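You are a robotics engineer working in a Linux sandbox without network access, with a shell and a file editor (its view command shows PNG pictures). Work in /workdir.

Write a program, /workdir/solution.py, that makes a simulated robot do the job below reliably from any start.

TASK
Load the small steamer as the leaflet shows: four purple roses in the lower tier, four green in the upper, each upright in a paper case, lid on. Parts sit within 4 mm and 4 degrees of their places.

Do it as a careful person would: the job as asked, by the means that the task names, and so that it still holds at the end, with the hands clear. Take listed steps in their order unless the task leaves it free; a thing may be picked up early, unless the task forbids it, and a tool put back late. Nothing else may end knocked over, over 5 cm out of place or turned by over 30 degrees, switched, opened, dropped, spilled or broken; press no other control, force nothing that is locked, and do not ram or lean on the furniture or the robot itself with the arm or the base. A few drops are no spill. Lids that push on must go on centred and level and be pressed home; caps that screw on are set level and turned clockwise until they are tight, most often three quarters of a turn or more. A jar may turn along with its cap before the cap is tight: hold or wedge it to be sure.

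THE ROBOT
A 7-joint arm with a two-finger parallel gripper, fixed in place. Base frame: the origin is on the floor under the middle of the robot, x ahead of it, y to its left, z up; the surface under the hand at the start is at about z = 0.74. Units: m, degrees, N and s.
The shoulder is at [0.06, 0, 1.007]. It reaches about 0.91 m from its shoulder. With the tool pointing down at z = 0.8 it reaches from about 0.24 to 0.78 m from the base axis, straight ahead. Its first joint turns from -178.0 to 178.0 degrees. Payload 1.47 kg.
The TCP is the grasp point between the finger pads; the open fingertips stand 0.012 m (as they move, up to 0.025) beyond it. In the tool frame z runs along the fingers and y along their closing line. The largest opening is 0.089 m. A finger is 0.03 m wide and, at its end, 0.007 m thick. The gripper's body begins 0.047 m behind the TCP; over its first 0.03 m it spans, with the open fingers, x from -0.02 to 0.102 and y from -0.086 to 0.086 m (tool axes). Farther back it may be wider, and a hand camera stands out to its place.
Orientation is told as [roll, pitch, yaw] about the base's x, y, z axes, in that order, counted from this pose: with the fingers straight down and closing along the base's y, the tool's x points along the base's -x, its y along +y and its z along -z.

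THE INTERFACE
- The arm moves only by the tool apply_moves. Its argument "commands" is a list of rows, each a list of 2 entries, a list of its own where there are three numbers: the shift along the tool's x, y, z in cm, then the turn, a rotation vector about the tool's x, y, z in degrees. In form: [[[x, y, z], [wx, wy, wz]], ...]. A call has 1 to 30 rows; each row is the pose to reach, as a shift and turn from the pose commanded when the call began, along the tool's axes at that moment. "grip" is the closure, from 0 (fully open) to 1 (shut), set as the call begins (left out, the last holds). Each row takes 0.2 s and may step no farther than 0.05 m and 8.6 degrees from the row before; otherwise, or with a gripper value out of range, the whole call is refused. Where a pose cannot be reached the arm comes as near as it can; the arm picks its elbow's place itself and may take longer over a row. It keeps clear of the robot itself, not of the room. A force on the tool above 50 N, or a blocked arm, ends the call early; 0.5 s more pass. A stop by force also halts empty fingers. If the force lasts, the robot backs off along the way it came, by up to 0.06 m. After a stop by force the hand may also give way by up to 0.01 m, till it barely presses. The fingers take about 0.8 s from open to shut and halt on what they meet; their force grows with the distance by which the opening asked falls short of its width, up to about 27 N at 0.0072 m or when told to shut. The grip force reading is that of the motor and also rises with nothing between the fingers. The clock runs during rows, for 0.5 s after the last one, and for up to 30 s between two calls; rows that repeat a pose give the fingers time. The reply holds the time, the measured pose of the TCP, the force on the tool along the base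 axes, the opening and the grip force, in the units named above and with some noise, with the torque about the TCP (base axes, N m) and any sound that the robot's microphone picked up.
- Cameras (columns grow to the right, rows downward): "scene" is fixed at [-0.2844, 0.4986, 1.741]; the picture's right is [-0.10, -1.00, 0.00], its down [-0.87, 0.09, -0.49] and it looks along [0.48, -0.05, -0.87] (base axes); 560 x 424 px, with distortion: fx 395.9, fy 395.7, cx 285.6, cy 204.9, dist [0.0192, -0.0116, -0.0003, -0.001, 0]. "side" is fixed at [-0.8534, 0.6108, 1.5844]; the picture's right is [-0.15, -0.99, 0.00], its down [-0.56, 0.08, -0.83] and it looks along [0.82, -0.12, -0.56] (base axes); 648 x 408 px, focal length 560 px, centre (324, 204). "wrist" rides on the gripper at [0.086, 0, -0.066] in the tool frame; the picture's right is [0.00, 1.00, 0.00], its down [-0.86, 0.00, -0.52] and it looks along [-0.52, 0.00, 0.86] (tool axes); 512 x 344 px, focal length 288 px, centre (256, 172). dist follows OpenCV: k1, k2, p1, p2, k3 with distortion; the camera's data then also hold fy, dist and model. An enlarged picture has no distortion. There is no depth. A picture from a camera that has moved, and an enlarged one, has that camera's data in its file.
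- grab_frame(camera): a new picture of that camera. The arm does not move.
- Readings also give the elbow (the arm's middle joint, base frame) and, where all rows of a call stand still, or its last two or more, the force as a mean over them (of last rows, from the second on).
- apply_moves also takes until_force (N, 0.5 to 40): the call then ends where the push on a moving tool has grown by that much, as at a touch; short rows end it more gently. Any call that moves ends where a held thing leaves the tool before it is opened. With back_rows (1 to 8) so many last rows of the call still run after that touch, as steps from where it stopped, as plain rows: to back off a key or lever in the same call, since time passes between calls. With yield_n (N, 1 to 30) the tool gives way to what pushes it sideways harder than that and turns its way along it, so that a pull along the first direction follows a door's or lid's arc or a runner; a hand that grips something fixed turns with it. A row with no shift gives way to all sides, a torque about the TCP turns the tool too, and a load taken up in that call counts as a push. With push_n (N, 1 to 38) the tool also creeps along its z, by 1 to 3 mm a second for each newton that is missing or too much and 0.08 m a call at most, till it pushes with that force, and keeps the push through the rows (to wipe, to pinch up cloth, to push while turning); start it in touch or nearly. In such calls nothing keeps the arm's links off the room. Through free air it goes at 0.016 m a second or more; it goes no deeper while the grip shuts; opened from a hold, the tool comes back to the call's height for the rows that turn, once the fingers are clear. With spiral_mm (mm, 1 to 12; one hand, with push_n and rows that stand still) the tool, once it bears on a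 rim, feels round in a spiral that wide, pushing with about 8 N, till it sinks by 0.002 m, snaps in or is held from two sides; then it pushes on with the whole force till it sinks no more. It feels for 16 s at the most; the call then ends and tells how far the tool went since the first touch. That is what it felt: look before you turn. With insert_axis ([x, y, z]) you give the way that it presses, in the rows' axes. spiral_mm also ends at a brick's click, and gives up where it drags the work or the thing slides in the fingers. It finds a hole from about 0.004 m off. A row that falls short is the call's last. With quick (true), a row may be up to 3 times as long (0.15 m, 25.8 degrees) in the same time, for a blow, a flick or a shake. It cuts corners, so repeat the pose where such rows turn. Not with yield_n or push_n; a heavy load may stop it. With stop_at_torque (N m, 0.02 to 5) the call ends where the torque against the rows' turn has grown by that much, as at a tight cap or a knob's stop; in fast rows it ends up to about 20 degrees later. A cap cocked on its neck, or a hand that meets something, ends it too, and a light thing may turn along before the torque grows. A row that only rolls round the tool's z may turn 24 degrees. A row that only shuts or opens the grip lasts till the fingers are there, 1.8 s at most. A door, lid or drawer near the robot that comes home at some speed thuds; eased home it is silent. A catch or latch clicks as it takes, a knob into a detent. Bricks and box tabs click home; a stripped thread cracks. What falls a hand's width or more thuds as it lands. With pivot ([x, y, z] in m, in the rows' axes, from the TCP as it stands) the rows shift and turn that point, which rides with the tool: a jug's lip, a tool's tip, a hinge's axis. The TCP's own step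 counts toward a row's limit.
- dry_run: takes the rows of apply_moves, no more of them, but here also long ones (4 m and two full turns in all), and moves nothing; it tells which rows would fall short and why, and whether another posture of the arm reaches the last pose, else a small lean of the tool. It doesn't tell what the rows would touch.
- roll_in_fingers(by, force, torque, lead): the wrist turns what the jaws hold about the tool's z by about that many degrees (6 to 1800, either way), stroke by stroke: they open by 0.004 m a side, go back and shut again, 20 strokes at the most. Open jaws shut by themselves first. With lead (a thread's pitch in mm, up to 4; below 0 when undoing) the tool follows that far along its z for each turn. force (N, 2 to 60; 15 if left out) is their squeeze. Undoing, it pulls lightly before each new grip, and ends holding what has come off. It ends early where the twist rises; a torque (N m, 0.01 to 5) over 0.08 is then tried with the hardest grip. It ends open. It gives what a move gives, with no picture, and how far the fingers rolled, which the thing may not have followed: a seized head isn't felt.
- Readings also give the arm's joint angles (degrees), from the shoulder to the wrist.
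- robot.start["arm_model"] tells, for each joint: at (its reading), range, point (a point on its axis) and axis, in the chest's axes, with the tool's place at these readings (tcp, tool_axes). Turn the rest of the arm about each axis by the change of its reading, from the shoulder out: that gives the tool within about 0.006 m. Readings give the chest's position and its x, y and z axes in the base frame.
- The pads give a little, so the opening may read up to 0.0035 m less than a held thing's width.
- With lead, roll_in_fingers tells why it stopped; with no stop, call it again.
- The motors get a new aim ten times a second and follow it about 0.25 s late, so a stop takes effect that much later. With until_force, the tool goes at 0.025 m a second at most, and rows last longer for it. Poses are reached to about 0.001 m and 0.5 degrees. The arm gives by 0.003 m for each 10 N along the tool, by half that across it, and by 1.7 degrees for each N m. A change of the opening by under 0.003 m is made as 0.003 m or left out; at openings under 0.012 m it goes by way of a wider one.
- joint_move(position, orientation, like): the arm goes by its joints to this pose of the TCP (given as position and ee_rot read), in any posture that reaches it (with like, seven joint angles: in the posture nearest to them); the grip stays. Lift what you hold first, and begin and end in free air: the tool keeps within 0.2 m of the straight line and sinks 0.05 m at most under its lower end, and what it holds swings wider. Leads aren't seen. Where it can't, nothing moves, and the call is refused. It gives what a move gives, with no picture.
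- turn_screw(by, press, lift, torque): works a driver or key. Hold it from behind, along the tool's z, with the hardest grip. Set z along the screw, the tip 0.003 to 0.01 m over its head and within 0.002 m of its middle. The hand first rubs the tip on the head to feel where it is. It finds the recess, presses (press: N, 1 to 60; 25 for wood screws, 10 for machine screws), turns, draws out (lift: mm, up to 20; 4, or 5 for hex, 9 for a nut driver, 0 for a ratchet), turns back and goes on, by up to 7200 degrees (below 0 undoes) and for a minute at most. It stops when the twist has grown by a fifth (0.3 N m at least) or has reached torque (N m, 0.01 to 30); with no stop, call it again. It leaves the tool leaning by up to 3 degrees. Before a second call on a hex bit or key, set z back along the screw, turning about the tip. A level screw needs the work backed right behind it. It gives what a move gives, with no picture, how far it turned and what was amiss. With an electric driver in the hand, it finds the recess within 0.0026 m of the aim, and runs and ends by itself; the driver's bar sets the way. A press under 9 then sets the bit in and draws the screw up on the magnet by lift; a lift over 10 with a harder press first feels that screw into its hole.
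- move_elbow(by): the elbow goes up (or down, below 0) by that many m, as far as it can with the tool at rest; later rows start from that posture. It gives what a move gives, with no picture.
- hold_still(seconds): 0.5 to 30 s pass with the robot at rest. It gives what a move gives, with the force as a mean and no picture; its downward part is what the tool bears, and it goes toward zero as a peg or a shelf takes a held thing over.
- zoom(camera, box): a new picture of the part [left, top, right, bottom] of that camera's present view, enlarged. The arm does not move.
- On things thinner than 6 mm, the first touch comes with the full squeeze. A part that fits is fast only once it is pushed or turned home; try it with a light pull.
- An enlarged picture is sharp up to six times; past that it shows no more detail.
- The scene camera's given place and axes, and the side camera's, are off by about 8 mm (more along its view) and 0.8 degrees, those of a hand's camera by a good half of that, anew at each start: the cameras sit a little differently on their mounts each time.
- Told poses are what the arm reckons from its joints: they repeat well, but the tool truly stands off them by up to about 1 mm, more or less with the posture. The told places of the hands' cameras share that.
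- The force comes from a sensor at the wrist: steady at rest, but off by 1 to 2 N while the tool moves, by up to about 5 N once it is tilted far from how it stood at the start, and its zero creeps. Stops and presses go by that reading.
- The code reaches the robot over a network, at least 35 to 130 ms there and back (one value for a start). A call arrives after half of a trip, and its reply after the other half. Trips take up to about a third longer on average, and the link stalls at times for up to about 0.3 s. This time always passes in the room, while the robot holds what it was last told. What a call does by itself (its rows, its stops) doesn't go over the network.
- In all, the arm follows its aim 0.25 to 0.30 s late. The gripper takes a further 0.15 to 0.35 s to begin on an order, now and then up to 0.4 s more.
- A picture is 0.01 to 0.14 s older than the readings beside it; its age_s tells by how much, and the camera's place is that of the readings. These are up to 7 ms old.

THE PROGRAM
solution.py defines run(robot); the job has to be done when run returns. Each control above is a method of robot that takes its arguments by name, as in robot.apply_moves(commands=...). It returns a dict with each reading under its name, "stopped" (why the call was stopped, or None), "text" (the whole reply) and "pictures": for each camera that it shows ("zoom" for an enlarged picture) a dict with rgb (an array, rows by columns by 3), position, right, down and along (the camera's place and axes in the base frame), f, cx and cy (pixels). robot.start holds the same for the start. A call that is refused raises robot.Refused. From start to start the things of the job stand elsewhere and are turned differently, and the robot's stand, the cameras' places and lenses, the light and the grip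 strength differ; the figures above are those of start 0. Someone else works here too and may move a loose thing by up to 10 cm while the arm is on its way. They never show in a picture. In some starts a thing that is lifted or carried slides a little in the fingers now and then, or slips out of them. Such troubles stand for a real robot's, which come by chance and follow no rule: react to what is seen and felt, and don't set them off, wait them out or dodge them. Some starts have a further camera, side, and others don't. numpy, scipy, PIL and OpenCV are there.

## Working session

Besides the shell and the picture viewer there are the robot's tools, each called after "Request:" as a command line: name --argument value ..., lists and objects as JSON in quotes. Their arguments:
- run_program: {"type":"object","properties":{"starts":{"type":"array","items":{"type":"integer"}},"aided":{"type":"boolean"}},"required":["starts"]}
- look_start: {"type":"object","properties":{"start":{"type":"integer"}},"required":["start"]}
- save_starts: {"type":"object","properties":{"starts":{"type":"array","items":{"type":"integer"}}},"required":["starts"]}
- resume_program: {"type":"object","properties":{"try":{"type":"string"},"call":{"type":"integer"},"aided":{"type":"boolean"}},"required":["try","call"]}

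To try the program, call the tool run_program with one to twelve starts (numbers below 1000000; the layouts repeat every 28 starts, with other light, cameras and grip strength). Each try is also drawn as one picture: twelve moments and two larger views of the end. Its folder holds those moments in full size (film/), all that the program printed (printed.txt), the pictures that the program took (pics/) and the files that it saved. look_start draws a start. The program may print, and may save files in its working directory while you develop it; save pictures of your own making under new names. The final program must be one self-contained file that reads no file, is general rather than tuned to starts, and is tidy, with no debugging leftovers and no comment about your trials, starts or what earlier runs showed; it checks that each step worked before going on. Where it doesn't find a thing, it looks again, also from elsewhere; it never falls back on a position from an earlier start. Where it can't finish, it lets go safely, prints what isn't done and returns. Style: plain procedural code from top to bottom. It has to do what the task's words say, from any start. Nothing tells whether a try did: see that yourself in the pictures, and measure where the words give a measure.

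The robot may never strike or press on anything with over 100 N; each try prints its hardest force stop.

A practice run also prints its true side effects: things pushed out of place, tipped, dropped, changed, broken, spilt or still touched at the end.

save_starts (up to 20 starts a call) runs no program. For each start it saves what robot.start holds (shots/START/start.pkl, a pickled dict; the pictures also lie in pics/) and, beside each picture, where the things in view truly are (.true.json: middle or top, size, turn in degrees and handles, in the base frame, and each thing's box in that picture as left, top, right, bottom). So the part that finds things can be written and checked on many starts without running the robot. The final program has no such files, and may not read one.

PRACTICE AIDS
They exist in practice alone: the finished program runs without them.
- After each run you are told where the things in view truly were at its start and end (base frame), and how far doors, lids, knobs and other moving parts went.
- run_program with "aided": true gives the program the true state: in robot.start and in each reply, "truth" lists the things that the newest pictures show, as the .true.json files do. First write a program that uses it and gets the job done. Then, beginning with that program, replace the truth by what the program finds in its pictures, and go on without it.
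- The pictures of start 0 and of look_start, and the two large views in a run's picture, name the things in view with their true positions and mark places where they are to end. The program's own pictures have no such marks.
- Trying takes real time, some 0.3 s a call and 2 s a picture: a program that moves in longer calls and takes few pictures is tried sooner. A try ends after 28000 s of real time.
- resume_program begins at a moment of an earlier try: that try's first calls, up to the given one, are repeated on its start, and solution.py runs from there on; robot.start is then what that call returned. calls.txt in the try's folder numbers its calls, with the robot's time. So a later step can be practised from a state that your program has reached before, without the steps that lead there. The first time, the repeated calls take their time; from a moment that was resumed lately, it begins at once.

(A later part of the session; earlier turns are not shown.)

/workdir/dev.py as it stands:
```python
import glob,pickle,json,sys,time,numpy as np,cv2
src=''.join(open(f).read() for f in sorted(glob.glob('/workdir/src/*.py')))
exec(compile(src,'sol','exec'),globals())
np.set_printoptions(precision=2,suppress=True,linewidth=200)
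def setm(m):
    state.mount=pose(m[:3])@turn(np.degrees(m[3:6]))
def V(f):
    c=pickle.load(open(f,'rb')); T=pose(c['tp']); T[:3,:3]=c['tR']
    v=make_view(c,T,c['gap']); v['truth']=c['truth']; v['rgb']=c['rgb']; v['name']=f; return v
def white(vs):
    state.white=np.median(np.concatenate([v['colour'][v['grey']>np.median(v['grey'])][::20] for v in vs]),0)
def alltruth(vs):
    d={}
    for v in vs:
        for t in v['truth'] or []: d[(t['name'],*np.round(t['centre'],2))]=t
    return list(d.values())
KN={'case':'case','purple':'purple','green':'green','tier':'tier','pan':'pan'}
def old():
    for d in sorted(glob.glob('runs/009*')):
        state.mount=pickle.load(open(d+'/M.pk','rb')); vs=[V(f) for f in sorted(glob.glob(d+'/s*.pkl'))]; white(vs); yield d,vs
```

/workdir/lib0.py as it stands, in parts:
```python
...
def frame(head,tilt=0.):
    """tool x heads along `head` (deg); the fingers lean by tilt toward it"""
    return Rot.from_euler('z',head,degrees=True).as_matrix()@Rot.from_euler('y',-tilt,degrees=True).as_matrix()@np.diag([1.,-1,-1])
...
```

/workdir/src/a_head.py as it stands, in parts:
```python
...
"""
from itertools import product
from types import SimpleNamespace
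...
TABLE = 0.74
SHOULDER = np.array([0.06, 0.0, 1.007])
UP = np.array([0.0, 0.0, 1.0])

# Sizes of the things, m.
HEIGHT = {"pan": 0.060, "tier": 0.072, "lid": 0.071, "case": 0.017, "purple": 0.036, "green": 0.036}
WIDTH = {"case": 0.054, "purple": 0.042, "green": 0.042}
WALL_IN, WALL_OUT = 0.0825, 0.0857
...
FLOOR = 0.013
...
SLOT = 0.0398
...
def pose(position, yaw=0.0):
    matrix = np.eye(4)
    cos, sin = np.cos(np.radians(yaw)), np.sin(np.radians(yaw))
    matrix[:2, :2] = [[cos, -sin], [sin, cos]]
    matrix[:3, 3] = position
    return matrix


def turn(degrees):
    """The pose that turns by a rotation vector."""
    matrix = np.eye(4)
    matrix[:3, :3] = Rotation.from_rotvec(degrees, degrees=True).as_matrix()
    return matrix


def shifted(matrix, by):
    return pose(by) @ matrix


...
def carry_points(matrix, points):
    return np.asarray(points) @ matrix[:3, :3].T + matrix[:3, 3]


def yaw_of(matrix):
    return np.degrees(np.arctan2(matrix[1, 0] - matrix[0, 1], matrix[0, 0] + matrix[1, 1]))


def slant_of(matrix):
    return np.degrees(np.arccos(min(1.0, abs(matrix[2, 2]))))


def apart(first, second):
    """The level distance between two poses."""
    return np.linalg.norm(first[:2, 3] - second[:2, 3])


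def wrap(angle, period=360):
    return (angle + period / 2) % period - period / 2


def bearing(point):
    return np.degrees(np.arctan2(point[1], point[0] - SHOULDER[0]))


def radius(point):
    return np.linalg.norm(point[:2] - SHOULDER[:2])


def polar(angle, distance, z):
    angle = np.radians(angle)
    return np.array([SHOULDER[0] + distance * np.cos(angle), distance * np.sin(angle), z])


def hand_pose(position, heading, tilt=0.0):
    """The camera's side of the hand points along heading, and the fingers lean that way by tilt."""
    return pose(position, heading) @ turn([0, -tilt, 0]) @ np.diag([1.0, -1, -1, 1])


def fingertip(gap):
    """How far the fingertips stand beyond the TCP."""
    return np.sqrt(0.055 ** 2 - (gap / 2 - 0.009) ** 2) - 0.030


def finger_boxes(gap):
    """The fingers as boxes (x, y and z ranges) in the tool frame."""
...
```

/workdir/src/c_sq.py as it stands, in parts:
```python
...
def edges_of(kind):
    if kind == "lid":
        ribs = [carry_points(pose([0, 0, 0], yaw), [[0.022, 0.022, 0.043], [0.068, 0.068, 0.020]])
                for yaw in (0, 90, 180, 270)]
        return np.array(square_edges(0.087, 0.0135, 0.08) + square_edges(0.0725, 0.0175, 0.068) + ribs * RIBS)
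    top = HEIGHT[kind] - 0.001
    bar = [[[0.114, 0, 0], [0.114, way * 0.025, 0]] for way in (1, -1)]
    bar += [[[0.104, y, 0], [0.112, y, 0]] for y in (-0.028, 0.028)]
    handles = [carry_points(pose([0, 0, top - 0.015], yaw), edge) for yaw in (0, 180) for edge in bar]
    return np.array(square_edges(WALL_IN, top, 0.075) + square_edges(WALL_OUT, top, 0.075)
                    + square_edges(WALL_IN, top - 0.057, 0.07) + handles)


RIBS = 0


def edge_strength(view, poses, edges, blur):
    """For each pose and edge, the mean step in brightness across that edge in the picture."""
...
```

```bash
cd /workdir; python - <<'E'
s=open('src/c_sq.py').read()
s=s.replace(" + ribs * RIBS"," + ribs").replace("RIBS = 0\n\n\n","")
open('src/c_sq.py','w').write(s)
s=open('src/a_head.py').read()
s=s.replace("UP = np.array([0.0, 0.0, 1.0])\n","UP = np.array([0.0, 0.0, 1.0])\nFLIP = np.diag([1.0, -1, -1, 1])\nREACH = 0.635\n")
s=s.replace("@ np.diag([1.0, -1, -1, 1])\n\n\ndef fingertip","@ FLIP\n\n\ndef fingertip")
s=s.replace("from itertools import product","from functools import lru_cache\nfrom itertools import product")
open('src/a_head.py','w').write(s)
E
cat > src/d_plan.py <<'E'


# ---------------------------------------------------------------- reach and room

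def to_polar(tool):
    """A hand pose as bearing, radius, height, heading (counted from outward) and lean."""
    place, heading = tool[:3, 3], yaw_of(tool @ FLIP)
    lean = Rotation.from_matrix((pose(place, -heading) @ tool @ FLIP)[:3, :3]).as_rotvec(degrees=True)
    return np.array([bearing(place), radius(place), place[2], wrap(heading - bearing(place)), *lean])


def from_polar(values):
    return pose(polar(*values[:3]), values[0] + values[3]) @ turn(values[4:]) @ FLIP


def wrist(tool):
    """The wrist's distance from the shoulder, and by how many degrees it is bent."""
    along = tool[:3, 2]
    flange = tool[:3, 3] - 0.2468 * along - SHOULDER
    out = flange - (flange @ along) * along
    out /= np.linalg.norm(out)
    centre = flange - 0.076 * out
    distance = np.linalg.norm(centre)
    elbow = np.arccos(min(1, (distance ** 2 + 0.3512 ** 2 - 0.2977 ** 2) / (2 * distance * 0.3512)))
    slope = np.arccos(centre[2] / distance) + elbow + np.radians(12.75)
    forearm = np.append(centre[:2] / np.linalg.norm(centre[:2]) * np.sin(slope), np.cos(slope))
    return distance, np.degrees(np.arctan2(forearm @ out, forearm @ along))


def within_reach(tool):
    """The pose, with the fingers leaning outward as far as it takes to reach it."""
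    place = tool[:3, 3]
    axis = np.cross(place - SHOULDER, UP) / radius(place)
    for lean in np.arange(0, 30, 0.25):
        leaned = pose(place) @ turn(axis * lean) @ pose(-place) @ tool
        if wrist(leaned)[0] <= REACH:
            break
    return leaned


@lru_cache(maxsize=64)
def hand_points(gap):
    """Points on the edges of the fingers and of the gripper's body, in the tool frame."""
    linkage = gap / 2 + 0.042
    boxes = finger_boxes(gap) + [((-0.02, 0.02), (-linkage, linkage), (-0.047, -0.09))]
    for side in (1, -1):
        boxes += [((0.02, 0.06), (0, side * 0.04), (-0.047, -0.077)), ((0.06, 0.102), (0, side * 0.04), (-0.047, -0.12)),
                  ((-0.04, 0.06), (0, side * 0.05), (-0.077, -0.15)), ((-0.05, 0.05), (0, side * 0.05), (-0.15, -0.25))]
    points = []
    for box in boxes:
        grid = np.array(list(product(*(np.linspace(*ends, int(abs(ends[1] - ends[0]) / 0.005) + 2) for ends in box))))
        points.append(grid[sum(np.isin(grid[:, k], box[k]) for k in range(3)) >= 2])
    return np.concatenate(points)


def distance_to(thing, points):
    """How close the points come to a thing, taken as solid from its top down."""
    x, y, z = carry_points(np.linalg.inv(thing["pose"]), points).T
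    x, y, above = abs(x), abs(y), z - HEIGHT[thing["kind"]]
    if thing["kind"] in WIDTH:
        return np.maximum(np.hypot(x, y) - WIDTH[thing["kind"]] / 2, above).min()
    ring = np.maximum(x, y)
    if thing["kind"] == "lid":
        return np.maximum(ring - 0.088, z - np.interp(ring, [0.02, 0.022, 0.0725], [0.071, 0.048, 0.02])).min()
    wall = np.maximum(np.maximum(WALL_IN - ring, ring - WALL_OUT), above)
    handles = np.max([abs(x - 0.1) - 0.015, y - 0.028, above + 0.012], 0)
    return min(wall.min(), handles.min())


def strain(tool, gap, things):
    """What it costs to have the hand at that pose; inf where it is out of reach or has no room."""
    distance, bend = wrist(tool)
    heading = to_polar(tool)[3]
    if distance > REACH or abs(heading) > 151 or bend < (3 if abs(heading) < 3 else 16):
        return np.inf
    points = carry_points(tool, hand_points(gap))
    room = 0.02
    for thing in things:
        low = points[points[:, 2] < thing["pose"][2, 3] + HEIGHT[thing["kind"]] + room]
        if len(low) and apart(thing["pose"], tool) < 0.3:
            room = min(room, distance_to(thing, low))
        if room < 0.0015:
            return np.inf
    return 0.01 / room + (heading / 120) ** 2 + max(0, 25 - bend) / 10 + max(0, distance - 0.625) * 100


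def round_grips(kind):
    """The ways to hold a case or a rose, as (cost, the tool's pose in the thing's frame)."""
    grips = []
    for tilt, aside in [*product((0, 4, 8, 12), (-0.007, -0.003, 0, 0.004, 0.007)),
                        (17, -0.005), (22, -0.007), (27, -0.008), (33, -0.009), (40, -0.009), (45, -0.009), (50, -0.009)]:
        corner = (aside + 0.015) * np.sin(np.radians(tilt))
        height = 0.003 + corner if kind == "case" else max(0.009, 0.004 + corner)
        tool = hand_pose(UP * height, 0, tilt) @ pose([-aside, 0, -fingertip(WIDTH[kind])])
        grips.append(((tilt / 30) ** 2 + (aside / 0.007) ** 2, tool))
    return grips


def best_heading(spot, grip, gap, things):
    """The cheapest hand pose that holds a round thing on the spot by that grip, as (cost, pose)."""
    place = spot[:3, 3]
    tools = [pose(place, bearing(place) + heading) @ grip for heading in range(-150, 151, 10)]
    return min(((strain(tool, gap, things), tool) for tool in tools), key=lambda option: option[0])
E
cat > t4.py <<'E'
from dev import *
def layout(i):
    th={}
    for f in sorted(glob.glob(f'shots/{i}/pics/*.true.json')):
        for t in json.load(open(f))['things']: th[(t['name'],tuple(t['centre']))]=t
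    out=[dict(kind=next(k for k in KN if k in t['name']),pose=pose([*t['centre'][:2],TABLE],t['yaw'])) for t in th.values()]
    pan=[t for t in out if t['kind']=='pan'][0]; P=pan['pose']
    l=min((P@pose([0,s*0.21,0]) for s in (1,-1)),key=lambda p:radius(p[:3,3])); out.append(dict(kind='lid',pose=l))
    return out,pan
if __name__=='__main__':
  for i in sorted(range(28),key=lambda i:-radius(layout(i)[1]['pose'][:3,3]))[::9]:
    th,pan=layout(i); print(i,radius(pan['pose'][:3,3]))
    for lvl in (0.049,0.110):
      tier=dict(kind='tier',pose=shifted(pan['pose'],UP*lvl))
      for kind,gap,up in (('case',0.060,0),('purple',0.048,0.010)):
        for sx,sy in product((1,-1),(1,-1)):
          if sx<0: continue
          sp=tier['pose']@pose([sx*SLOT,sy*SLOT,FLOOR+up]); r=[]; t0=time.time()
          for c,g in round_grips(kind):
            k,tool=best_heading(sp,g,gap,[tier])
            if k<99: r.append((round(k+c,1),int(round(slant_of(tool))),int(to_polar(tool)[3])))
          print('  ',lvl,kind,round(radius(sp[:3,3]),3),' '.join(f'{t}/{h}:{k}' for k,t,h in r if k<8),round(time.time()-t0,1))
E
python t4.py
```

```text
8 0.7128772685392627
   0.049 case 0.676 8/130:7.9 8/130:5.7 0.1
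   0.049 case 0.755 12/30:7.7 27/40:7.2 33/40:6.6 40/40:6.0 45/40:6.0 50/40:6.3 0.1
   0.049 purple 0.676 0/-49:2.7 0/-49:3.1 0/0:3.6 0/130:3.8 0/130:3.7 4/-49:3.5 4/129:3.9 4/20:3.2 4/130:3.1 4/130:3.4 8/39:5.5 8/30:3.7 8/20:2.8 8/130:3.6 8/120:4.0 12/9:6.2 12/10:3.6 12/10:3.2 12/10:3.7 12/110:4.6 17/10:4.3 22/10:5.0 27/10:6.5 33/90:7.9 40/90:7.7 0.1
   0.049 purple 0.755 12/0:7.5 12/10:4.2 12/20:3.3 12/30:2.8 12/30:2.9 17/40:3.0 22/40:3.5 27/40:3.9 33/40:4.4 40/40:4.8 45/40:5.1 50/40:5.6 0.1
   0.11 case 0.676  0.1
   0.11 case 0.755 27/40:7.2 33/40:6.6 40/40:6.0 45/40:6.0 50/40:6.2 0.1
   0.11 purple 0.676 0/-49:2.7 0/-49:3.1 0/0:3.6 0/130:3.8 0/130:3.7 4/-49:3.5 4/29:4.0 4/20:3.2 4/20:3.5 4/130:4.3 8/39:5.5 8/30:3.7 8/20:2.8 8/10:3.7 8/10:4.5 12/9:6.2 12/10:3.6 12/10:3.2 12/10:3.7 12/100:5.2 17/10:4.3 22/10:5.0 27/10:5.7 33/90:7.9 0.1
   0.11 purple 0.755 12/10:4.3 12/20:4.2 17/30:4.1 22/40:3.5 27/40:3.9 33/40:4.4 40/40:4.8 45/40:5.1 50/40:5.5 0.1
11 0.6410896973123184
   0.049 case 0.684 8/40:6.5 8/40:4.3 12/40:4.3 12/40:3.3 12/40:3.0 33/40:7.0 40/40:6.7 45/40:6.9 50/40:7.4 0.1
   0.049 case 0.68 8/-40:7.1 8/-40:7.2 12/-40:6.8 12/-40:4.6 12/-40:4.7 40/-50:7.0 45/-50:6.7 50/-50:7.0 0.1
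   0.049 purple 0.684 0/-139:4.0 0/0:3.8 0/0:3.6 0/40:2.9 0/40:2.7 4/-139:4.8 4/39:2.8 4/30:2.7 4/40:2.1 4/40:2.4 8/0:5.9 8/40:2.4 8/40:2.0 8/40:1.7 8/40:2.2 12/39:4.7 12/40:2.2 12/40:1.6 12/40:1.6 12/40:2.1 17/40:2.8 22/40:3.6 27/40:4.0 33/40:4.5 40/40:5.2 45/50:5.4 50/50:5.9 0.1
   0.049 purple 0.68 0/129:4.3 0/0:3.8 0/0:3.6 0/-40:3.8 0/-40:3.2 4/39:4.8 4/-39:3.2 4/-40:2.8 4/-40:2.5 4/-40:2.6 8/-9:5.2 8/-40:2.8 8/-40:2.4 8/-40:2.0 8/-40:2.3 12/-9:4.7 12/-40:2.5 12/-40:1.9 12/-40:1.7 12/-40:2.2 17/-40:3.1 22/-40:3.9 27/-40:4.2 33/-40:4.6 40/-50:5.0 45/-50:5.3 50/-50:5.7 0.1
   0.11 case 0.684 8/40:6.5 8/40:4.3 12/40:4.3 12/40:3.3 12/40:3.0 33/40:7.0 40/40:6.2 45/40:6.4 50/40:7.0 0.1
   0.11 case 0.68 8/-40:7.1 8/-40:7.2 12/-40:6.8 12/-40:4.6 12/-40:4.7 40/-40:6.8 45/-50:6.7 50/-50:7.0 0.1
   0.11 purple 0.684 0/-139:4.0 0/0:4.1 0/0:3.6 0/40:2.9 0/40:2.7 4/0:5.4 4/39:2.8 4/30:2.7 4/40:2.1 4/40:2.4 8/0:5.9 8/40:2.4 8/40:2.0 8/40:1.7 8/40:2.2 12/39:4.7 12/40:2.2 12/40:1.6 12/40:1.6 12/40:2.1 17/40:2.8 22/40:3.6 27/40:4.0 33/40:4.5 40/40:4.8 45/40:5.3 50/50:5.9 0.1
   0.11 purple 0.68 0/129:4.3 0/0:3.8 0/0:3.6 0/-40:3.8 0/-40:3.2 4/39:4.8 4/-39:3.2 4/-40:2.8 4/-40:2.5 4/-40:2.6 8/-9:5.2 8/-40:2.8 8/-40:2.4 8/-40:2.0 8/-40:2.3 12/-9:4.7 12/-40:2.5 12/-40:1.9 12/-40:1.7 12/-40:2.2 17/-40:3.1 22/-40:3.9 27/-40:4.2 33/-40:4.6 40/-40:4.9 45/-50:5.3 50/-50:5.7 0.1
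14 0.6119027700541974
   0.049 case 0.655 8/-40:6.5 8/-40:4.6 12/-40:4.3 12/-40:3.5 12/-40:3.1 33/-40:7.4 40/-40:7.1 0.1
   0.049 case 0.576 8/-130:7.6 8/-130:6.9 12/-130:5.3 12/-130:5.3 12/-130:4.5 45/-120:7.8 0.1
   0.049 purple 0.655 0/139:4.0 0/0:3.8 0/0:3.6 0/-40:3.0 0/-40:2.8 4/139:4.9 4/-39:2.8 4/-30:2.7 4/-40:2.1 4/-40:2.4 8/0:5.7 8/-40:2.5 8/-40:2.0 8/-40:1.7 8/-40:2.2 12/-39:4.8 12/-40:2.3 12/-40:1.6 12/-40:1.6 12/-40:2.1 17/-40:2.9 22/-40:3.6 27/-40:4.0 33/-40:4.6 40/-50:5.2 45/-50:5.4 50/-50:5.9 0.1
   0.049 purple 0.576 0/49:2.9 0/49:3.8 0/0:3.6 0/0:3.9 0/-130:4.0 4/49:3.9 4/-29:3.6 4/-20:3.0 4/-130:3.3 4/-130:3.5 8/0:5.3 8/-130:3.6 8/-20:2.7 8/-130:2.9 8/-130:3.3 12/0:5.7 12/-130:3.4 12/-130:2.7 12/-130:2.7 12/-130:3.2 17/-130:4.0 22/-130:4.8 27/-130:5.1 33/-130:5.6 40/-120:5.8 45/-120:6.2 50/-111:6.7 0.1
   0.11 case 0.655 8/-40:6.5 8/-40:4.6 12/-40:4.3 12/-40:3.5 12/-40:3.1 33/-40:7.1 40/-40:6.5 45/-40:6.7 50/-40:7.3 0.1
   0.11 case 0.576 8/-130:7.6 8/-130:6.9 12/-130:5.3 12/-130:5.3 12/-130:4.5 45/-120:7.9 0.1
   0.11 purple 0.655 0/139:4.0 0/0:3.8 0/0:3.6 0/-40:3.0 0/-40:2.8 4/139:4.9 4/-39:2.8 4/-30:2.7 4/-40:2.1 4/-40:2.4 8/0:5.7 8/-40:2.5 8/-40:2.0 8/-40:1.7 8/-40:2.2 12/-39:4.8 12/-40:2.3 12/-40:1.6 12/-40:1.6 12/-40:2.1 17/-40:2.9 22/-40:3.6 27/-40:4.0 33/-40:4.5 40/-40:4.9 45/-50:5.4 50/-50:5.9 0.1
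   0.11 purple 0.576 0/49:2.9 0/49:3.8 0/0:3.6 0/0:3.9 0/-130:4.0 4/49:3.9 4/-29:3.6 4/-20:3.0 4/-130:3.3 4/-130:3.5 8/0:5.3 8/-130:3.6 8/-20:2.7 8/-130:2.9 8/-130:3.3 12/0:5.7 12/-130:3.4 12/-130:2.7 12/-130:2.7 12/-130:3.2 17/-130:4.0 22/-130:4.8 27/-130:5.1 33/-130:5.6 40/-120:5.8 45/-110:6.4 50/-111:6.7 0.1
10 0.5553971551961713
   0.049 case 0.597 8/-40:6.4 8/-40:5.9 8/-40:3.7 12/-40:6.6 12/-40:4.3 12/-40:2.8 12/-40:2.8 27/-40:7.9 33/-40:7.6 45/-50:7.5 0.1
   0.049 case 0.518 8/-130:7.3 8/-130:6.8 8/-130:4.7 12/-130:7.5 12/-130:5.3 12/-130:3.8 12/-130:3.8 33/-130:7.8 40/-130:7.1 45/-130:7.1 50/-130:7.3 0.1
   0.049 purple 0.597 0/139:3.9 0/0:3.8 0/0:3.6 0/-40:2.7 0/-40:2.7 4/139:4.6 4/-39:2.8 4/-40:2.8 4/-40:2.0 4/-40:2.3 8/-39:5.5 8/-40:2.4 8/-40:1.9 8/-40:1.7 8/-40:2.1 12/-39:4.5 12/-40:2.2 12/-40:1.5 12/-40:1.5 12/-40:2.1 17/-40:2.7 22/-40:3.5 27/-40:4.0 33/-50:5.1 40/-50:5.2 45/-50:5.5 50/-50:5.9 0.1
   0.049 purple 0.518 0/49:2.7 0/49:3.1 0/0:3.6 0/-130:3.8 0/-130:3.7 4/49:3.4 4/-129:3.9 4/-20:3.2 4/-130:3.1 4/-130:3.4 8/-39:5.4 8/-130:3.4 8/-20:2.8 8/-130:2.7 8/-130:3.2 12/-129:5.5 12/-130:3.2 12/-130:2.6 12/-130:2.6 12/-130:3.1 17/-130:3.8 22/-130:4.6 27/-130:4.9 33/-130:5.5 40/-130:5.9 45/-120:6.2 50/-131:6.6 0.1
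   0.11 case 0.597 8/-40:6.4 8/-40:5.9 8/-40:3.7 12/-40:6.6 12/-40:4.3 12/-40:2.8 12/-40:2.8 27/-40:7.5 33/-40:6.8 40/-40:6.7 45/-50:7.2 50/-50:7.8 0.1
   0.11 case 0.518 8/-130:7.3 8/-130:6.8 8/-130:4.7 12/-130:7.5 12/-130:5.3 12/-130:3.8 12/-130:3.8 33/-130:7.8 40/-130:7.1 45/-130:7.1 50/-130:7.3 0.1
   0.11 purple 0.597 0/139:3.9 0/0:3.8 0/0:3.6 0/-40:2.7 0/-40:2.7 4/139:4.6 4/-39:2.8 4/-40:2.8 4/-40:2.0 4/-40:2.3 8/-39:5.5 8/-40:2.4 8/-40:1.9 8/-40:1.7 8/-40:2.1 12/-39:4.5 12/-40:2.2 12/-40:1.5 12/-40:1.5 12/-40:2.1 17/-40:2.7 22/-40:3.5 27/-40:3.9 33/-40:4.4 40/-50:5.1 45/-50:5.3 50/-50:5.8 0.1
   0.11 purple 0.518 0/49:2.7 0/49:3.1 0/0:3.6 0/-130:3.8 0/-130:3.7 4/49:3.4 4/-129:3.9 4/-20:3.2 4/-130:3.1 4/-130:3.4 8/-39:5.4 8/-130:3.4 8/-20:2.8 8/-130:2.7 8/-130:3.2 12/-129:5.5 12/-130:3.2 12/-130:2.6 12/-130:2.6 12/-130:3.1 17/-130:3.8 22/-130:4.6 27/-130:4.9 33/-130:5.5 40/-130:5.9 45/-120:6.2 50/-131:6.6 0.1
```

```bash
cd /workdir; python - <<'E'
s=open('src/d_plan.py').read()
i=s.index('def round_grips'); j=s.index('def best_heading')
s=s[:i]+'''def round_grips(kind):
    """The ways to hold a case or a rose, as (cost, the tool's pose in the thing's frame)."""
    grips = []
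    for tilt, aside in product((0, 5, 10, 15, 20, 26, 32, 38, 44, 50), (-0.009, -0.005, 0, 0.004, 0.008)):
        height = max(0.005 if kind == "case" else 0.009, 0.0045 + (aside + 0.015) * np.sin(np.radians(tilt)))
        off_middle = aside + (0.0145 - height) * np.sin(np.radians(tilt))
        if height < 0.0105 and abs(off_middle) < 0.0088:
            tool = hand_pose(UP * height, 0, tilt) @ pose([-aside, 0, -fingertip(WIDTH[kind])])
            grips.append(((tilt / 30) ** 2 + (off_middle / 0.007) ** 2, tool))
    return grips


'''+s[j:]
s=s.replace("range(-150, 151, 10)","range(-150, 151, 6)").replace("max(0, distance - 0.625) * 100","max(0, distance - 0.628) * 100")
open('src/d_plan.py','w').write(s)
s=open('src/a_head.py').read()
s=s.replace("REACH = 0.635","REACH = 0.640")
open('src/a_head.py','w').write(s)
E
cat > t5.py <<'E'
from t4 import *
def options(spot,kind,gap,things): return [best_heading(spot,g,gap,things) for c,g in round_grips(kind)]
for i in range(int(sys.argv[1]),28,2):
    th,pan=layout(i); out=[]; t0=time.time()
    tiers=sorted([t for t in th if t['kind']=='tier'],key=lambda t:radius(t['pose'][:3,3]))
    for lvl,col,tier in zip((0.049,0.110),('purple','green'),tiers):
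      tier['pose']=shifted(pan['pose'],UP*lvl)
      for kind,gap,pg,up in (('case',0.059,0.068,0),(col,0.048,0.054,0.010)):
        slots=sorted([tier['pose']@pose([sx*SLOT,sy*SLOT,FLOOR+up]) for sx,sy in product((1,-1),(1,-1))],key=lambda p:-radius(p[:3,3]))
        cand=[t for t in th if t['kind']==kind and t['pose'][2,3]<0.75]
        pk={id(t):np.array([o[0] for o in options(t['pose'],kind,pg,[o for o in th if o is not t])]) for t in cand}
        gc=np.array([c for c,g in round_grips(kind)]); out.append(kind[0].upper())
        for sp in slots:
            if not cand: break
            pc=np.array([o[0] for o in options(sp,kind,gap,th)])+gc
            if pc.min()==np.inf: out.append('NOSLOT'); continue
            ok=[t for t in cand if (pk[id(t)]+pc).min()<12]
            if ok: t=max(ok,key=lambda t:radius(t['pose'][:3,3])); k=(pk[id(t)]+pc).argmin(); out.append(f"{slant_of(round_grips(kind)[k][1]):.0f}:{(pk[id(t)]+pc).min():.0f}")
            else: t=min(cand,key=lambda t:pk[id(t)].min()); out.append(f"RELOC({radius(t['pose'][:3,3]):.2f},{pk[id(t)].min():.0f},{(pk[id(t)]+pc).min():.0f})")
            cand=[c for c in cand if c is not t]; t['pose']=shifted(sp,-UP*up)
    print(i,round(radius(pan['pose'][:3,3]),2),*out,flush=True)
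E
python t5.py 0 > /tmp/a & python t5.py 1 > /tmp/b; wait; cat /tmp/a /tmp/b | sort -n
```

```text
0 0.62 C 20:5 20:3 20:4 20:5 P 0:4 0:4 0:4 0:4 C 20:4 20:3 20:4 G 0:4 0:4
1 0.61 C 20:3 20:3 20:4 20:5 P 0:4 0:4 0:4 0:4 C 20:4 20:4 20:4 G 0:4 0:4
2 0.7 C 20:3 20:3 10:5 10:5 P 10:9 10:9 RELOC(0.78,1,inf) RELOC(0.82,2,inf) C 20:3 20:3 10:6 G NOSLOT NOSLOT 0:4 0:3
3 0.68 C 44:8 20:3 15:4 15:5 P 5:7 0:5 0:4 0:4 C 15:3 20:3 15:5 G 10:8 5:7
4 0.69 C 20:3 20:3 15:5 15:5 P 10:8 10:8 0:4 0:4 C 20:4 20:4 10:6 G 10:9 RELOC(0.77,0,inf)
5 0.62 C 15:3 20:3 20:4 15:5 P 0:5 0:4 0:5 0:4 C 15:3 20:4 20:4 G 0:4 0:4
6 0.62 C 20:3 20:3 15:4 20:5 P 0:4 0:4 0:4 RELOC(0.79,1,inf) C 20:3 20:5 20:4 G 0:4 0:4
7 0.69 C 32:4 20:3 15:4 15:5 P 10:8 5:7 0:4 RELOC(0.80,0,inf) C 20:3 20:4 10:6 G 10:9 10:8
8 0.71 C 32:4 20:3 10:6 10:6 P NOSLOT NOSLOT 0:4 0:4 C 20:3 20:3 5:9 G NOSLOT NOSLOT 0:4 0:3
9 0.62 C 15:3 20:3 15:4 20:4 P 10:8 0:4 0:4 0:4 C 15:3 20:3 20:4 G 0:4 0:7
10 0.56 C 20:3 15:3 20:6 20:5 P 5:7 0:4 0:4 0:4 C 20:3 20:3 20:5 G 0:4 0:4
11 0.64 C 20:3 20:3 20:4 20:4 P 0:4 0:4 0:4 0:4 C 20:3 20:3 20:4 G 0:4 0:4
12 0.6 C 20:4 15:3 15:5 20:5 P 10:9 10:8 0:4 0:4 C 20:3 20:3 20:5 G 0:4 0:4
13 0.59 C 26:5 20:3 20:4 20:5 P 0:4 0:4 0:4 0:4 C 15:4 20:4 20:5 G 0:4 0:4
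14 0.61 C 20:3 20:3 20:4 20:5 P 0:4 0:4 0:4 0:4 C 20:4 20:4 20:5 G 0:5 0:4
15 0.66 C 15:3 20:3 20:4 15:5 P 0:5 0:4 0:4 0:5 C 20:3 20:3 20:4 G 5:6 0:5
16 0.63 C 32:4 15:3 20:4 20:5 P 0:4 0:4 0:4 0:4 C 20:4 20:3 20:5 G 0:4 0:4
17 0.69 C 32:4 15:3 15:5 15:4 P 5:8 5:7 0:4 RELOC(0.82,1,inf) C 20:3 20:3 10:6 G 10:8 10:8
18 0.64 C 20:3 20:3 15:4 20:5 P 10:9 0:4 0:4 0:4 C 20:3 20:4 RELOC(0.59,inf,inf) G 0:4 0:4
19 0.64 C 20:3 20:3 20:4 20:5 P 0:4 0:4 0:4 0:4 C 20:3 20:4 20:4 G 0:5 RELOC(0.44,inf,inf)
20 0.59 C 20:3 15:3 20:5 15:4 P 0:4 0:4 0:4 0:4 C 20:3 20:3 20:5 G 0:4 0:5
21 0.59 C 20:3 15:5 15:4 20:5 P 0:4 0:4 0:4 0:4 C 20:3 20:4 20:4 G 0:5 0:4
22 0.57 C 20:3 20:3 10:8 20:4 P 0:4 0:5 0:5 RELOC(0.79,0,inf) C 20:3 20:3 20:5 G 0:4 0:4
23 0.6 C 20:5 20:3 20:4 20:5 P 5:7 0:4 0:4 0:4 C 20:4 20:4 20:4 G 0:4 0:4
24 0.64 C 20:3 20:3 15:4 15:4 P 0:4 0:4 0:4 0:4 C 15:3 20:3 20:4 G 0:4 0:4
25 0.64 C 20:3 20:3 20:5 20:5 P 0:4 0:5 0:4 0:4 C 20:4 20:4 20:4 G 0:5 0:4
26 0.67 C 15:3 15:3 20:4 15:5 P 5:6 0:5 0:4 RELOC(0.78,0,inf) C 15:3 15:3 15:4 G 10:8 5:6
27 0.57 C 15:3 20:3 20:4 20:5 P 10:8 0:5 0:4 0:5 C 15:4 20:4 20:5 G 0:4 0:4
```

```bash
cd /workdir; python - <<'E'
s=open('t5.py').read()
s=s.replace("def options(spot,kind,gap,things): return [best_heading(spot,g,gap,things) for c,g in round_grips(kind)]",
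"""def options(spot,kind,gap,things,up=0): return [best_heading(shifted(spot,UP*(up and 0.0185-carry_points(g,hand_points(0.04))[:,2].min())),g,gap,things) for c,g in round_grips(kind)]""")
s=s.replace("FLOOR+up]","FLOOR]").replace("options(sp,kind,gap,th)","options(sp,kind,gap,[o for o in th if apart(o['pose'],sp)>0.01],up)").replace("shifted(sp,-UP*up)","sp")
open('t5.py','w').write(s)
E
python t5.py 0 > /tmp/a & python t5.py 1 > /tmp/b; wait; cat /tmp/a /tmp/b | sort -n
```

```text
0 0.62 C 20:5 20:3 20:4 20:5 P 15:2 10:2 5:3 5:3 C 20:4 20:3 20:4 G 10:3 10:3
1 0.61 C 20:3 20:3 20:4 20:5 P 5:3 10:2 10:3 5:3 C 20:4 20:4 20:4 G 10:2 10:3
2 0.7 C 20:3 20:3 10:5 10:5 P 44:6 20:2 10:3 10:3 C 20:3 20:3 10:6 G 20:2 20:3
3 0.68 C 44:8 20:3 15:4 15:5 P 10:2 10:2 0:3 0:3 C 15:3 20:3 15:5 G 10:2 10:2
4 0.69 C 20:3 20:3 15:5 15:5 P 15:2 10:2 10:3 5:3 C 20:4 20:4 10:6 G 20:2 15:2
5 0.62 C 15:3 20:3 20:4 15:5 P 15:2 10:2 10:3 0:3 C 15:3 20:4 20:4 G 15:2 20:3
6 0.62 C 20:3 20:3 15:4 20:5 P 20:2 10:2 10:3 0:3 C 20:3 20:5 20:4 G 10:2 10:3
7 0.69 C 32:4 20:3 15:4 15:5 P 26:3 15:2 15:3 10:3 C 20:3 20:4 10:6 G 15:2 15:3
8 0.71 C 32:4 20:3 10:6 10:6 P 15:2 20:2 5:3 5:3 C 20:3 20:3 5:9 G 20:2 20:3
9 0.62 C 15:3 20:3 15:4 20:4 P 15:2 10:2 10:3 10:3 C 15:3 20:3 20:4 G 10:3 5:5
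10 0.56 C 20:3 15:3 20:6 20:5 P 10:2 10:2 5:3 0:3 C 20:3 20:3 20:5 G 10:2 10:2
11 0.64 C 20:3 20:3 20:4 20:4 P 15:2 10:2 5:3 5:3 C 20:3 20:3 20:4 G 10:3 15:3
12 0.6 C 20:4 15:3 15:5 20:5 P 15:2 15:2 5:3 0:3 C 20:3 20:3 20:5 G 10:2 10:3
13 0.59 C 26:5 20:3 20:4 20:5 P 15:2 10:2 5:3 0:3 C 15:4 20:4 20:5 G 15:2 10:2
14 0.61 C 20:3 20:3 20:4 20:5 P 10:2 10:2 5:3 5:3 C 20:4 20:4 20:5 G 0:5 10:3
15 0.66 C 15:3 20:3 20:4 15:5 P 15:2 10:2 10:3 0:4 C 20:3 20:3 20:4 G 10:2 10:3
16 0.63 C 32:4 15:3 20:4 20:5 P 15:2 10:2 5:3 0:3 C 20:4 20:3 20:5 G 10:2 15:3
17 0.69 C 32:4 15:3 15:5 15:4 P 32:3 10:2 10:3 0:3 C 20:3 20:3 10:6 G 15:2 15:2
18 0.64 C 20:3 20:3 15:4 20:5 P 15:2 10:2 0:3 0:3 C 20:3 20:4 RELOC(0.59,inf,inf) G 10:2 10:2
19 0.64 C 20:3 20:3 20:4 20:5 P 10:2 10:2 10:3 10:3 C 20:3 20:4 20:4 G 15:3 RELOC(0.44,inf,inf)
20 0.59 C 20:3 15:3 20:5 15:4 P 10:2 10:2 0:3 0:3 C 20:3 20:3 20:5 G 15:3 15:3
21 0.59 C 20:3 15:5 15:4 20:5 P 5:3 10:2 10:3 0:4 C 20:3 20:4 20:4 G 10:3 15:3
22 0.57 C 20:3 20:3 10:8 20:4 P 20:2 10:2 10:3 5:4 C 20:3 20:3 20:5 G 10:3 15:3
23 0.6 C 20:5 20:3 20:4 20:5 P 15:2 10:2 0:3 0:4 C 20:4 20:4 20:4 G 15:2 10:2
24 0.64 C 20:3 20:3 15:4 15:4 P 10:2 15:2 10:3 0:3 C 15:3 20:3 20:4 G 10:2 10:3
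25 0.64 C 20:3 20:3 20:5 20:5 P 15:2 15:2 5:3 5:3 C 20:4 20:4 20:4 G 32:4 15:3
26 0.67 C 15:3 15:3 20:4 15:5 P 20:2 15:2 10:3 0:3 C 15:3 15:3 15:4 G 15:2 10:2
27 0.57 C 15:3 20:3 20:4 20:5 P 15:2 10:2 0:3 5:4 C 15:4 20:4 20:5 G 10:2 10:3
```

```bash
cd /workdir; grep nest runs/011_start3/printed.txt; grep -h -i -E "nest|seat|drop" runs/012_start*/printed.txt | cut -c1-170 | head -30; df -h /workdir | tail -1
```

```text
nest 2 0 0 dz 8.4 dxy [1.2 0.1] [0.0, 0.9, -1.4] [0.1, -0.01, 0.09]
nest 3.5 0 0 dz 8.0 dxy [-0.  -0.3] [-0.4, 0.3, -1.2] [0.07, -0.1, 0.0]
nest 5 0 0 dz 8.0 dxy [-0.5  0.5] [-1.1, -0.2, -1.1] [0.04, -0.11, -0.05]
nest -2 0 0 dz 6.5 dxy [ 0.9 -0.1] [0.2, 0.3, -1.6] [-0.02, 0.05, 0.02]
nest -3.5 0 0 dz 11.3 dxy [-0.3  0.2] [-0.2, 0.3, -2.6] [-0.07, 0.22, 0.0]
nest -5 0 0 dz 11.3 dxy [-0.1  0.5] [0.2, 0.5, -1.8] [-0.1, 0.26, 0.01]
nest 0 2 0 dz 6.1 dxy [1.3 0.3] [-0.7, -0.3, -1.5] [0.08, 0.0, -0.01]
nest 0 3.5 0 dz 6.1 dxy [-0.1 -0.3] [-0.3, 0.2, -1.2] [0.06, -0.05, 0.01]
nest 0 5 0 dz 3.8 dxy [0.1 0.2] [-0.2, 0.0, -1.3] [0.02, -0.01, -0.06]
nest 0 0 2 dz 4.3 dxy [-0.3  0.7] [0.0, -0.1, -1.4] [0.11, -0.03, 0.0]
nest 0 0 3.5 dz 6.8 dxy [ 0.7 -0.7] [0.0, -0.3, -1.5] [0.04, 0.08, -0.03]
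nest 0 0 0 dz 3.6 dxy [0.2 0.2] [-0.7, -0.2, -1.5] [-0.03, -0.01, -0.03]
nest 0 0 0 dz -1.4 dxy [0.  0.5] [0.0, -0.1, -3.1] [-0.13, 0.23, 0.0]
nest 1 0 0 dz 2.6 dxy [-0.  -0.2] [-0.6, -0.3, -3.3] [-0.12, 0.2, -0.01]
nest -1 0 0 dz -1.4 dxy [ 0.3 -0.3] [-0.2, -0.1, -3.0] [-0.14, 0.19, 0.0]
nest 0 1 0 dz 4.0 dxy [0.4 0.1] [-0.3, 0.3, -3.3] [-0.11, 0.22, 0.07]
nest 0 -1 0 dz -1.0 dxy [-0.1 -0.5] [0.0, 0.0, -2.8] [-0.17, 0.21, 0.0]
nest 2 0 0 dz 6.0 dxy [-0.6  0.1] [0.0, 0.0, -3.3] [-0.15, 0.22, -0.01]
nest -2 0 0 dz -1.4 dxy [0.1 0.2] [-0.1, -0.1, -2.6] [-0.11, 0.21, 0.0]
nest 0 2 0 dz 4.6 dxy [0.  0.2] [-0.8, 0.5, -2.8] [-0.11, 0.23, 0.04]
nest 0 -2 0 dz 2.7 dxy [ 0.  -0.3] [-0.1, 0.0, -3.2] [-0.14, 0.22, 0.0]
nest 3 0 0 dz 7.9 dxy [-0.1 -0.1] [0.0, -0.1, -3.4] [-0.13, 0.21, 0.0]
nest -3 0 0 dz 3.2 dxy [0.4 0. ] [0.2, 0.1, -3.3] [-0.13, 0.21, -0.02]
nest 0 3 0 dz 6.1 dxy [-0.1  0.5] [-1.8, 1.4, -2.5] [-0.08, 0.23, 0.07]
nest 0 -3 0 dz 5.0 dxy [0.2 0.3] [0.7, -1.2, -2.7] [-0.16, 0.21, -0.01]
nest 0 0 0 dz -1.0 dxy [-0.3 -0.5] [-0.2, -0.2, -2.8] [-0.17, 0.12, 0.0]
nest 0 0 0 dz -1.1 dxy [ 0.1 -0.4] [-0.2, 0.3, -2.8] [-0.05, 0.24, 0.0]
nest 1 0 0 dz 3.2 dxy [ 0.4 -0.3] [-1.9, 0.2, -3.1] [-0.05, 0.33, 0.08]
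nest -1 0 0 dz 2.9 dxy [-0.  -0.1] [0.3, 0.6, -3.5] [-0.04, 0.23, 0.04]
nest 0 1 0 dz -0.8 dxy [ 0.3 -0.2] [0.1, 0.5, -2.4] [-0.02, 0.26, 0.11]
nest 0 -1 0 dz -0.8 dxy [ 0.  -0.1] [0.0, -0.1, -2.8] [-0.08, 0.26, 0.01]
nest 2 0 0 dz 3.7 dxy [-1.1  0.5] [-0.3, 0.0, -3.0] [0.02, 0.23, 0.0]
nest -2 0 0 dz 4.8 dxy [-0.2 -0.8] [0.5, 0.1, -3.0] [-0.01, 0.19, 0.06]
nest 0 2 0 dz -0.8 dxy [0.1 0.5] [0.1, 0.4, -2.4] [-0.04, 0.24, 0.07]
nest 0 -2 0 dz 3.9 dxy [-0.  -0.4] [-0.2, -0.4, -3.2] [0.0, 0.25, -0.01]
nest 3 0 0 dz 7.0 dxy [-0.4 -0.4] [-0.3, 0.2, -3.2] [-0.02, 0.25, 0.01]
nest -3 0 0 dz 6.3 dxy [0.1 0.4] [0.1, 0.0, -3.0] [0.0, 0.21, -0.03]
nest 0 3 0 dz 7.2 dxy [-0.3 -0.1] [0.1, 0.4, -2.9] [-0.04, 0.28, 0.0]
nest 0 -3 0 dz 5.8 dxy [ 0.1 -0.2] [-0.1, 0.0, -3.4] [-0.01, 0.24, -0.02]
nest 0 0 0 dz -0.7 dxy [-0.2  0.7] [-0.2, 0.0, -2.7] [-0.04, 0.28, -0.03]
/dev/vda        252G  2.3G   79G   3% /
```

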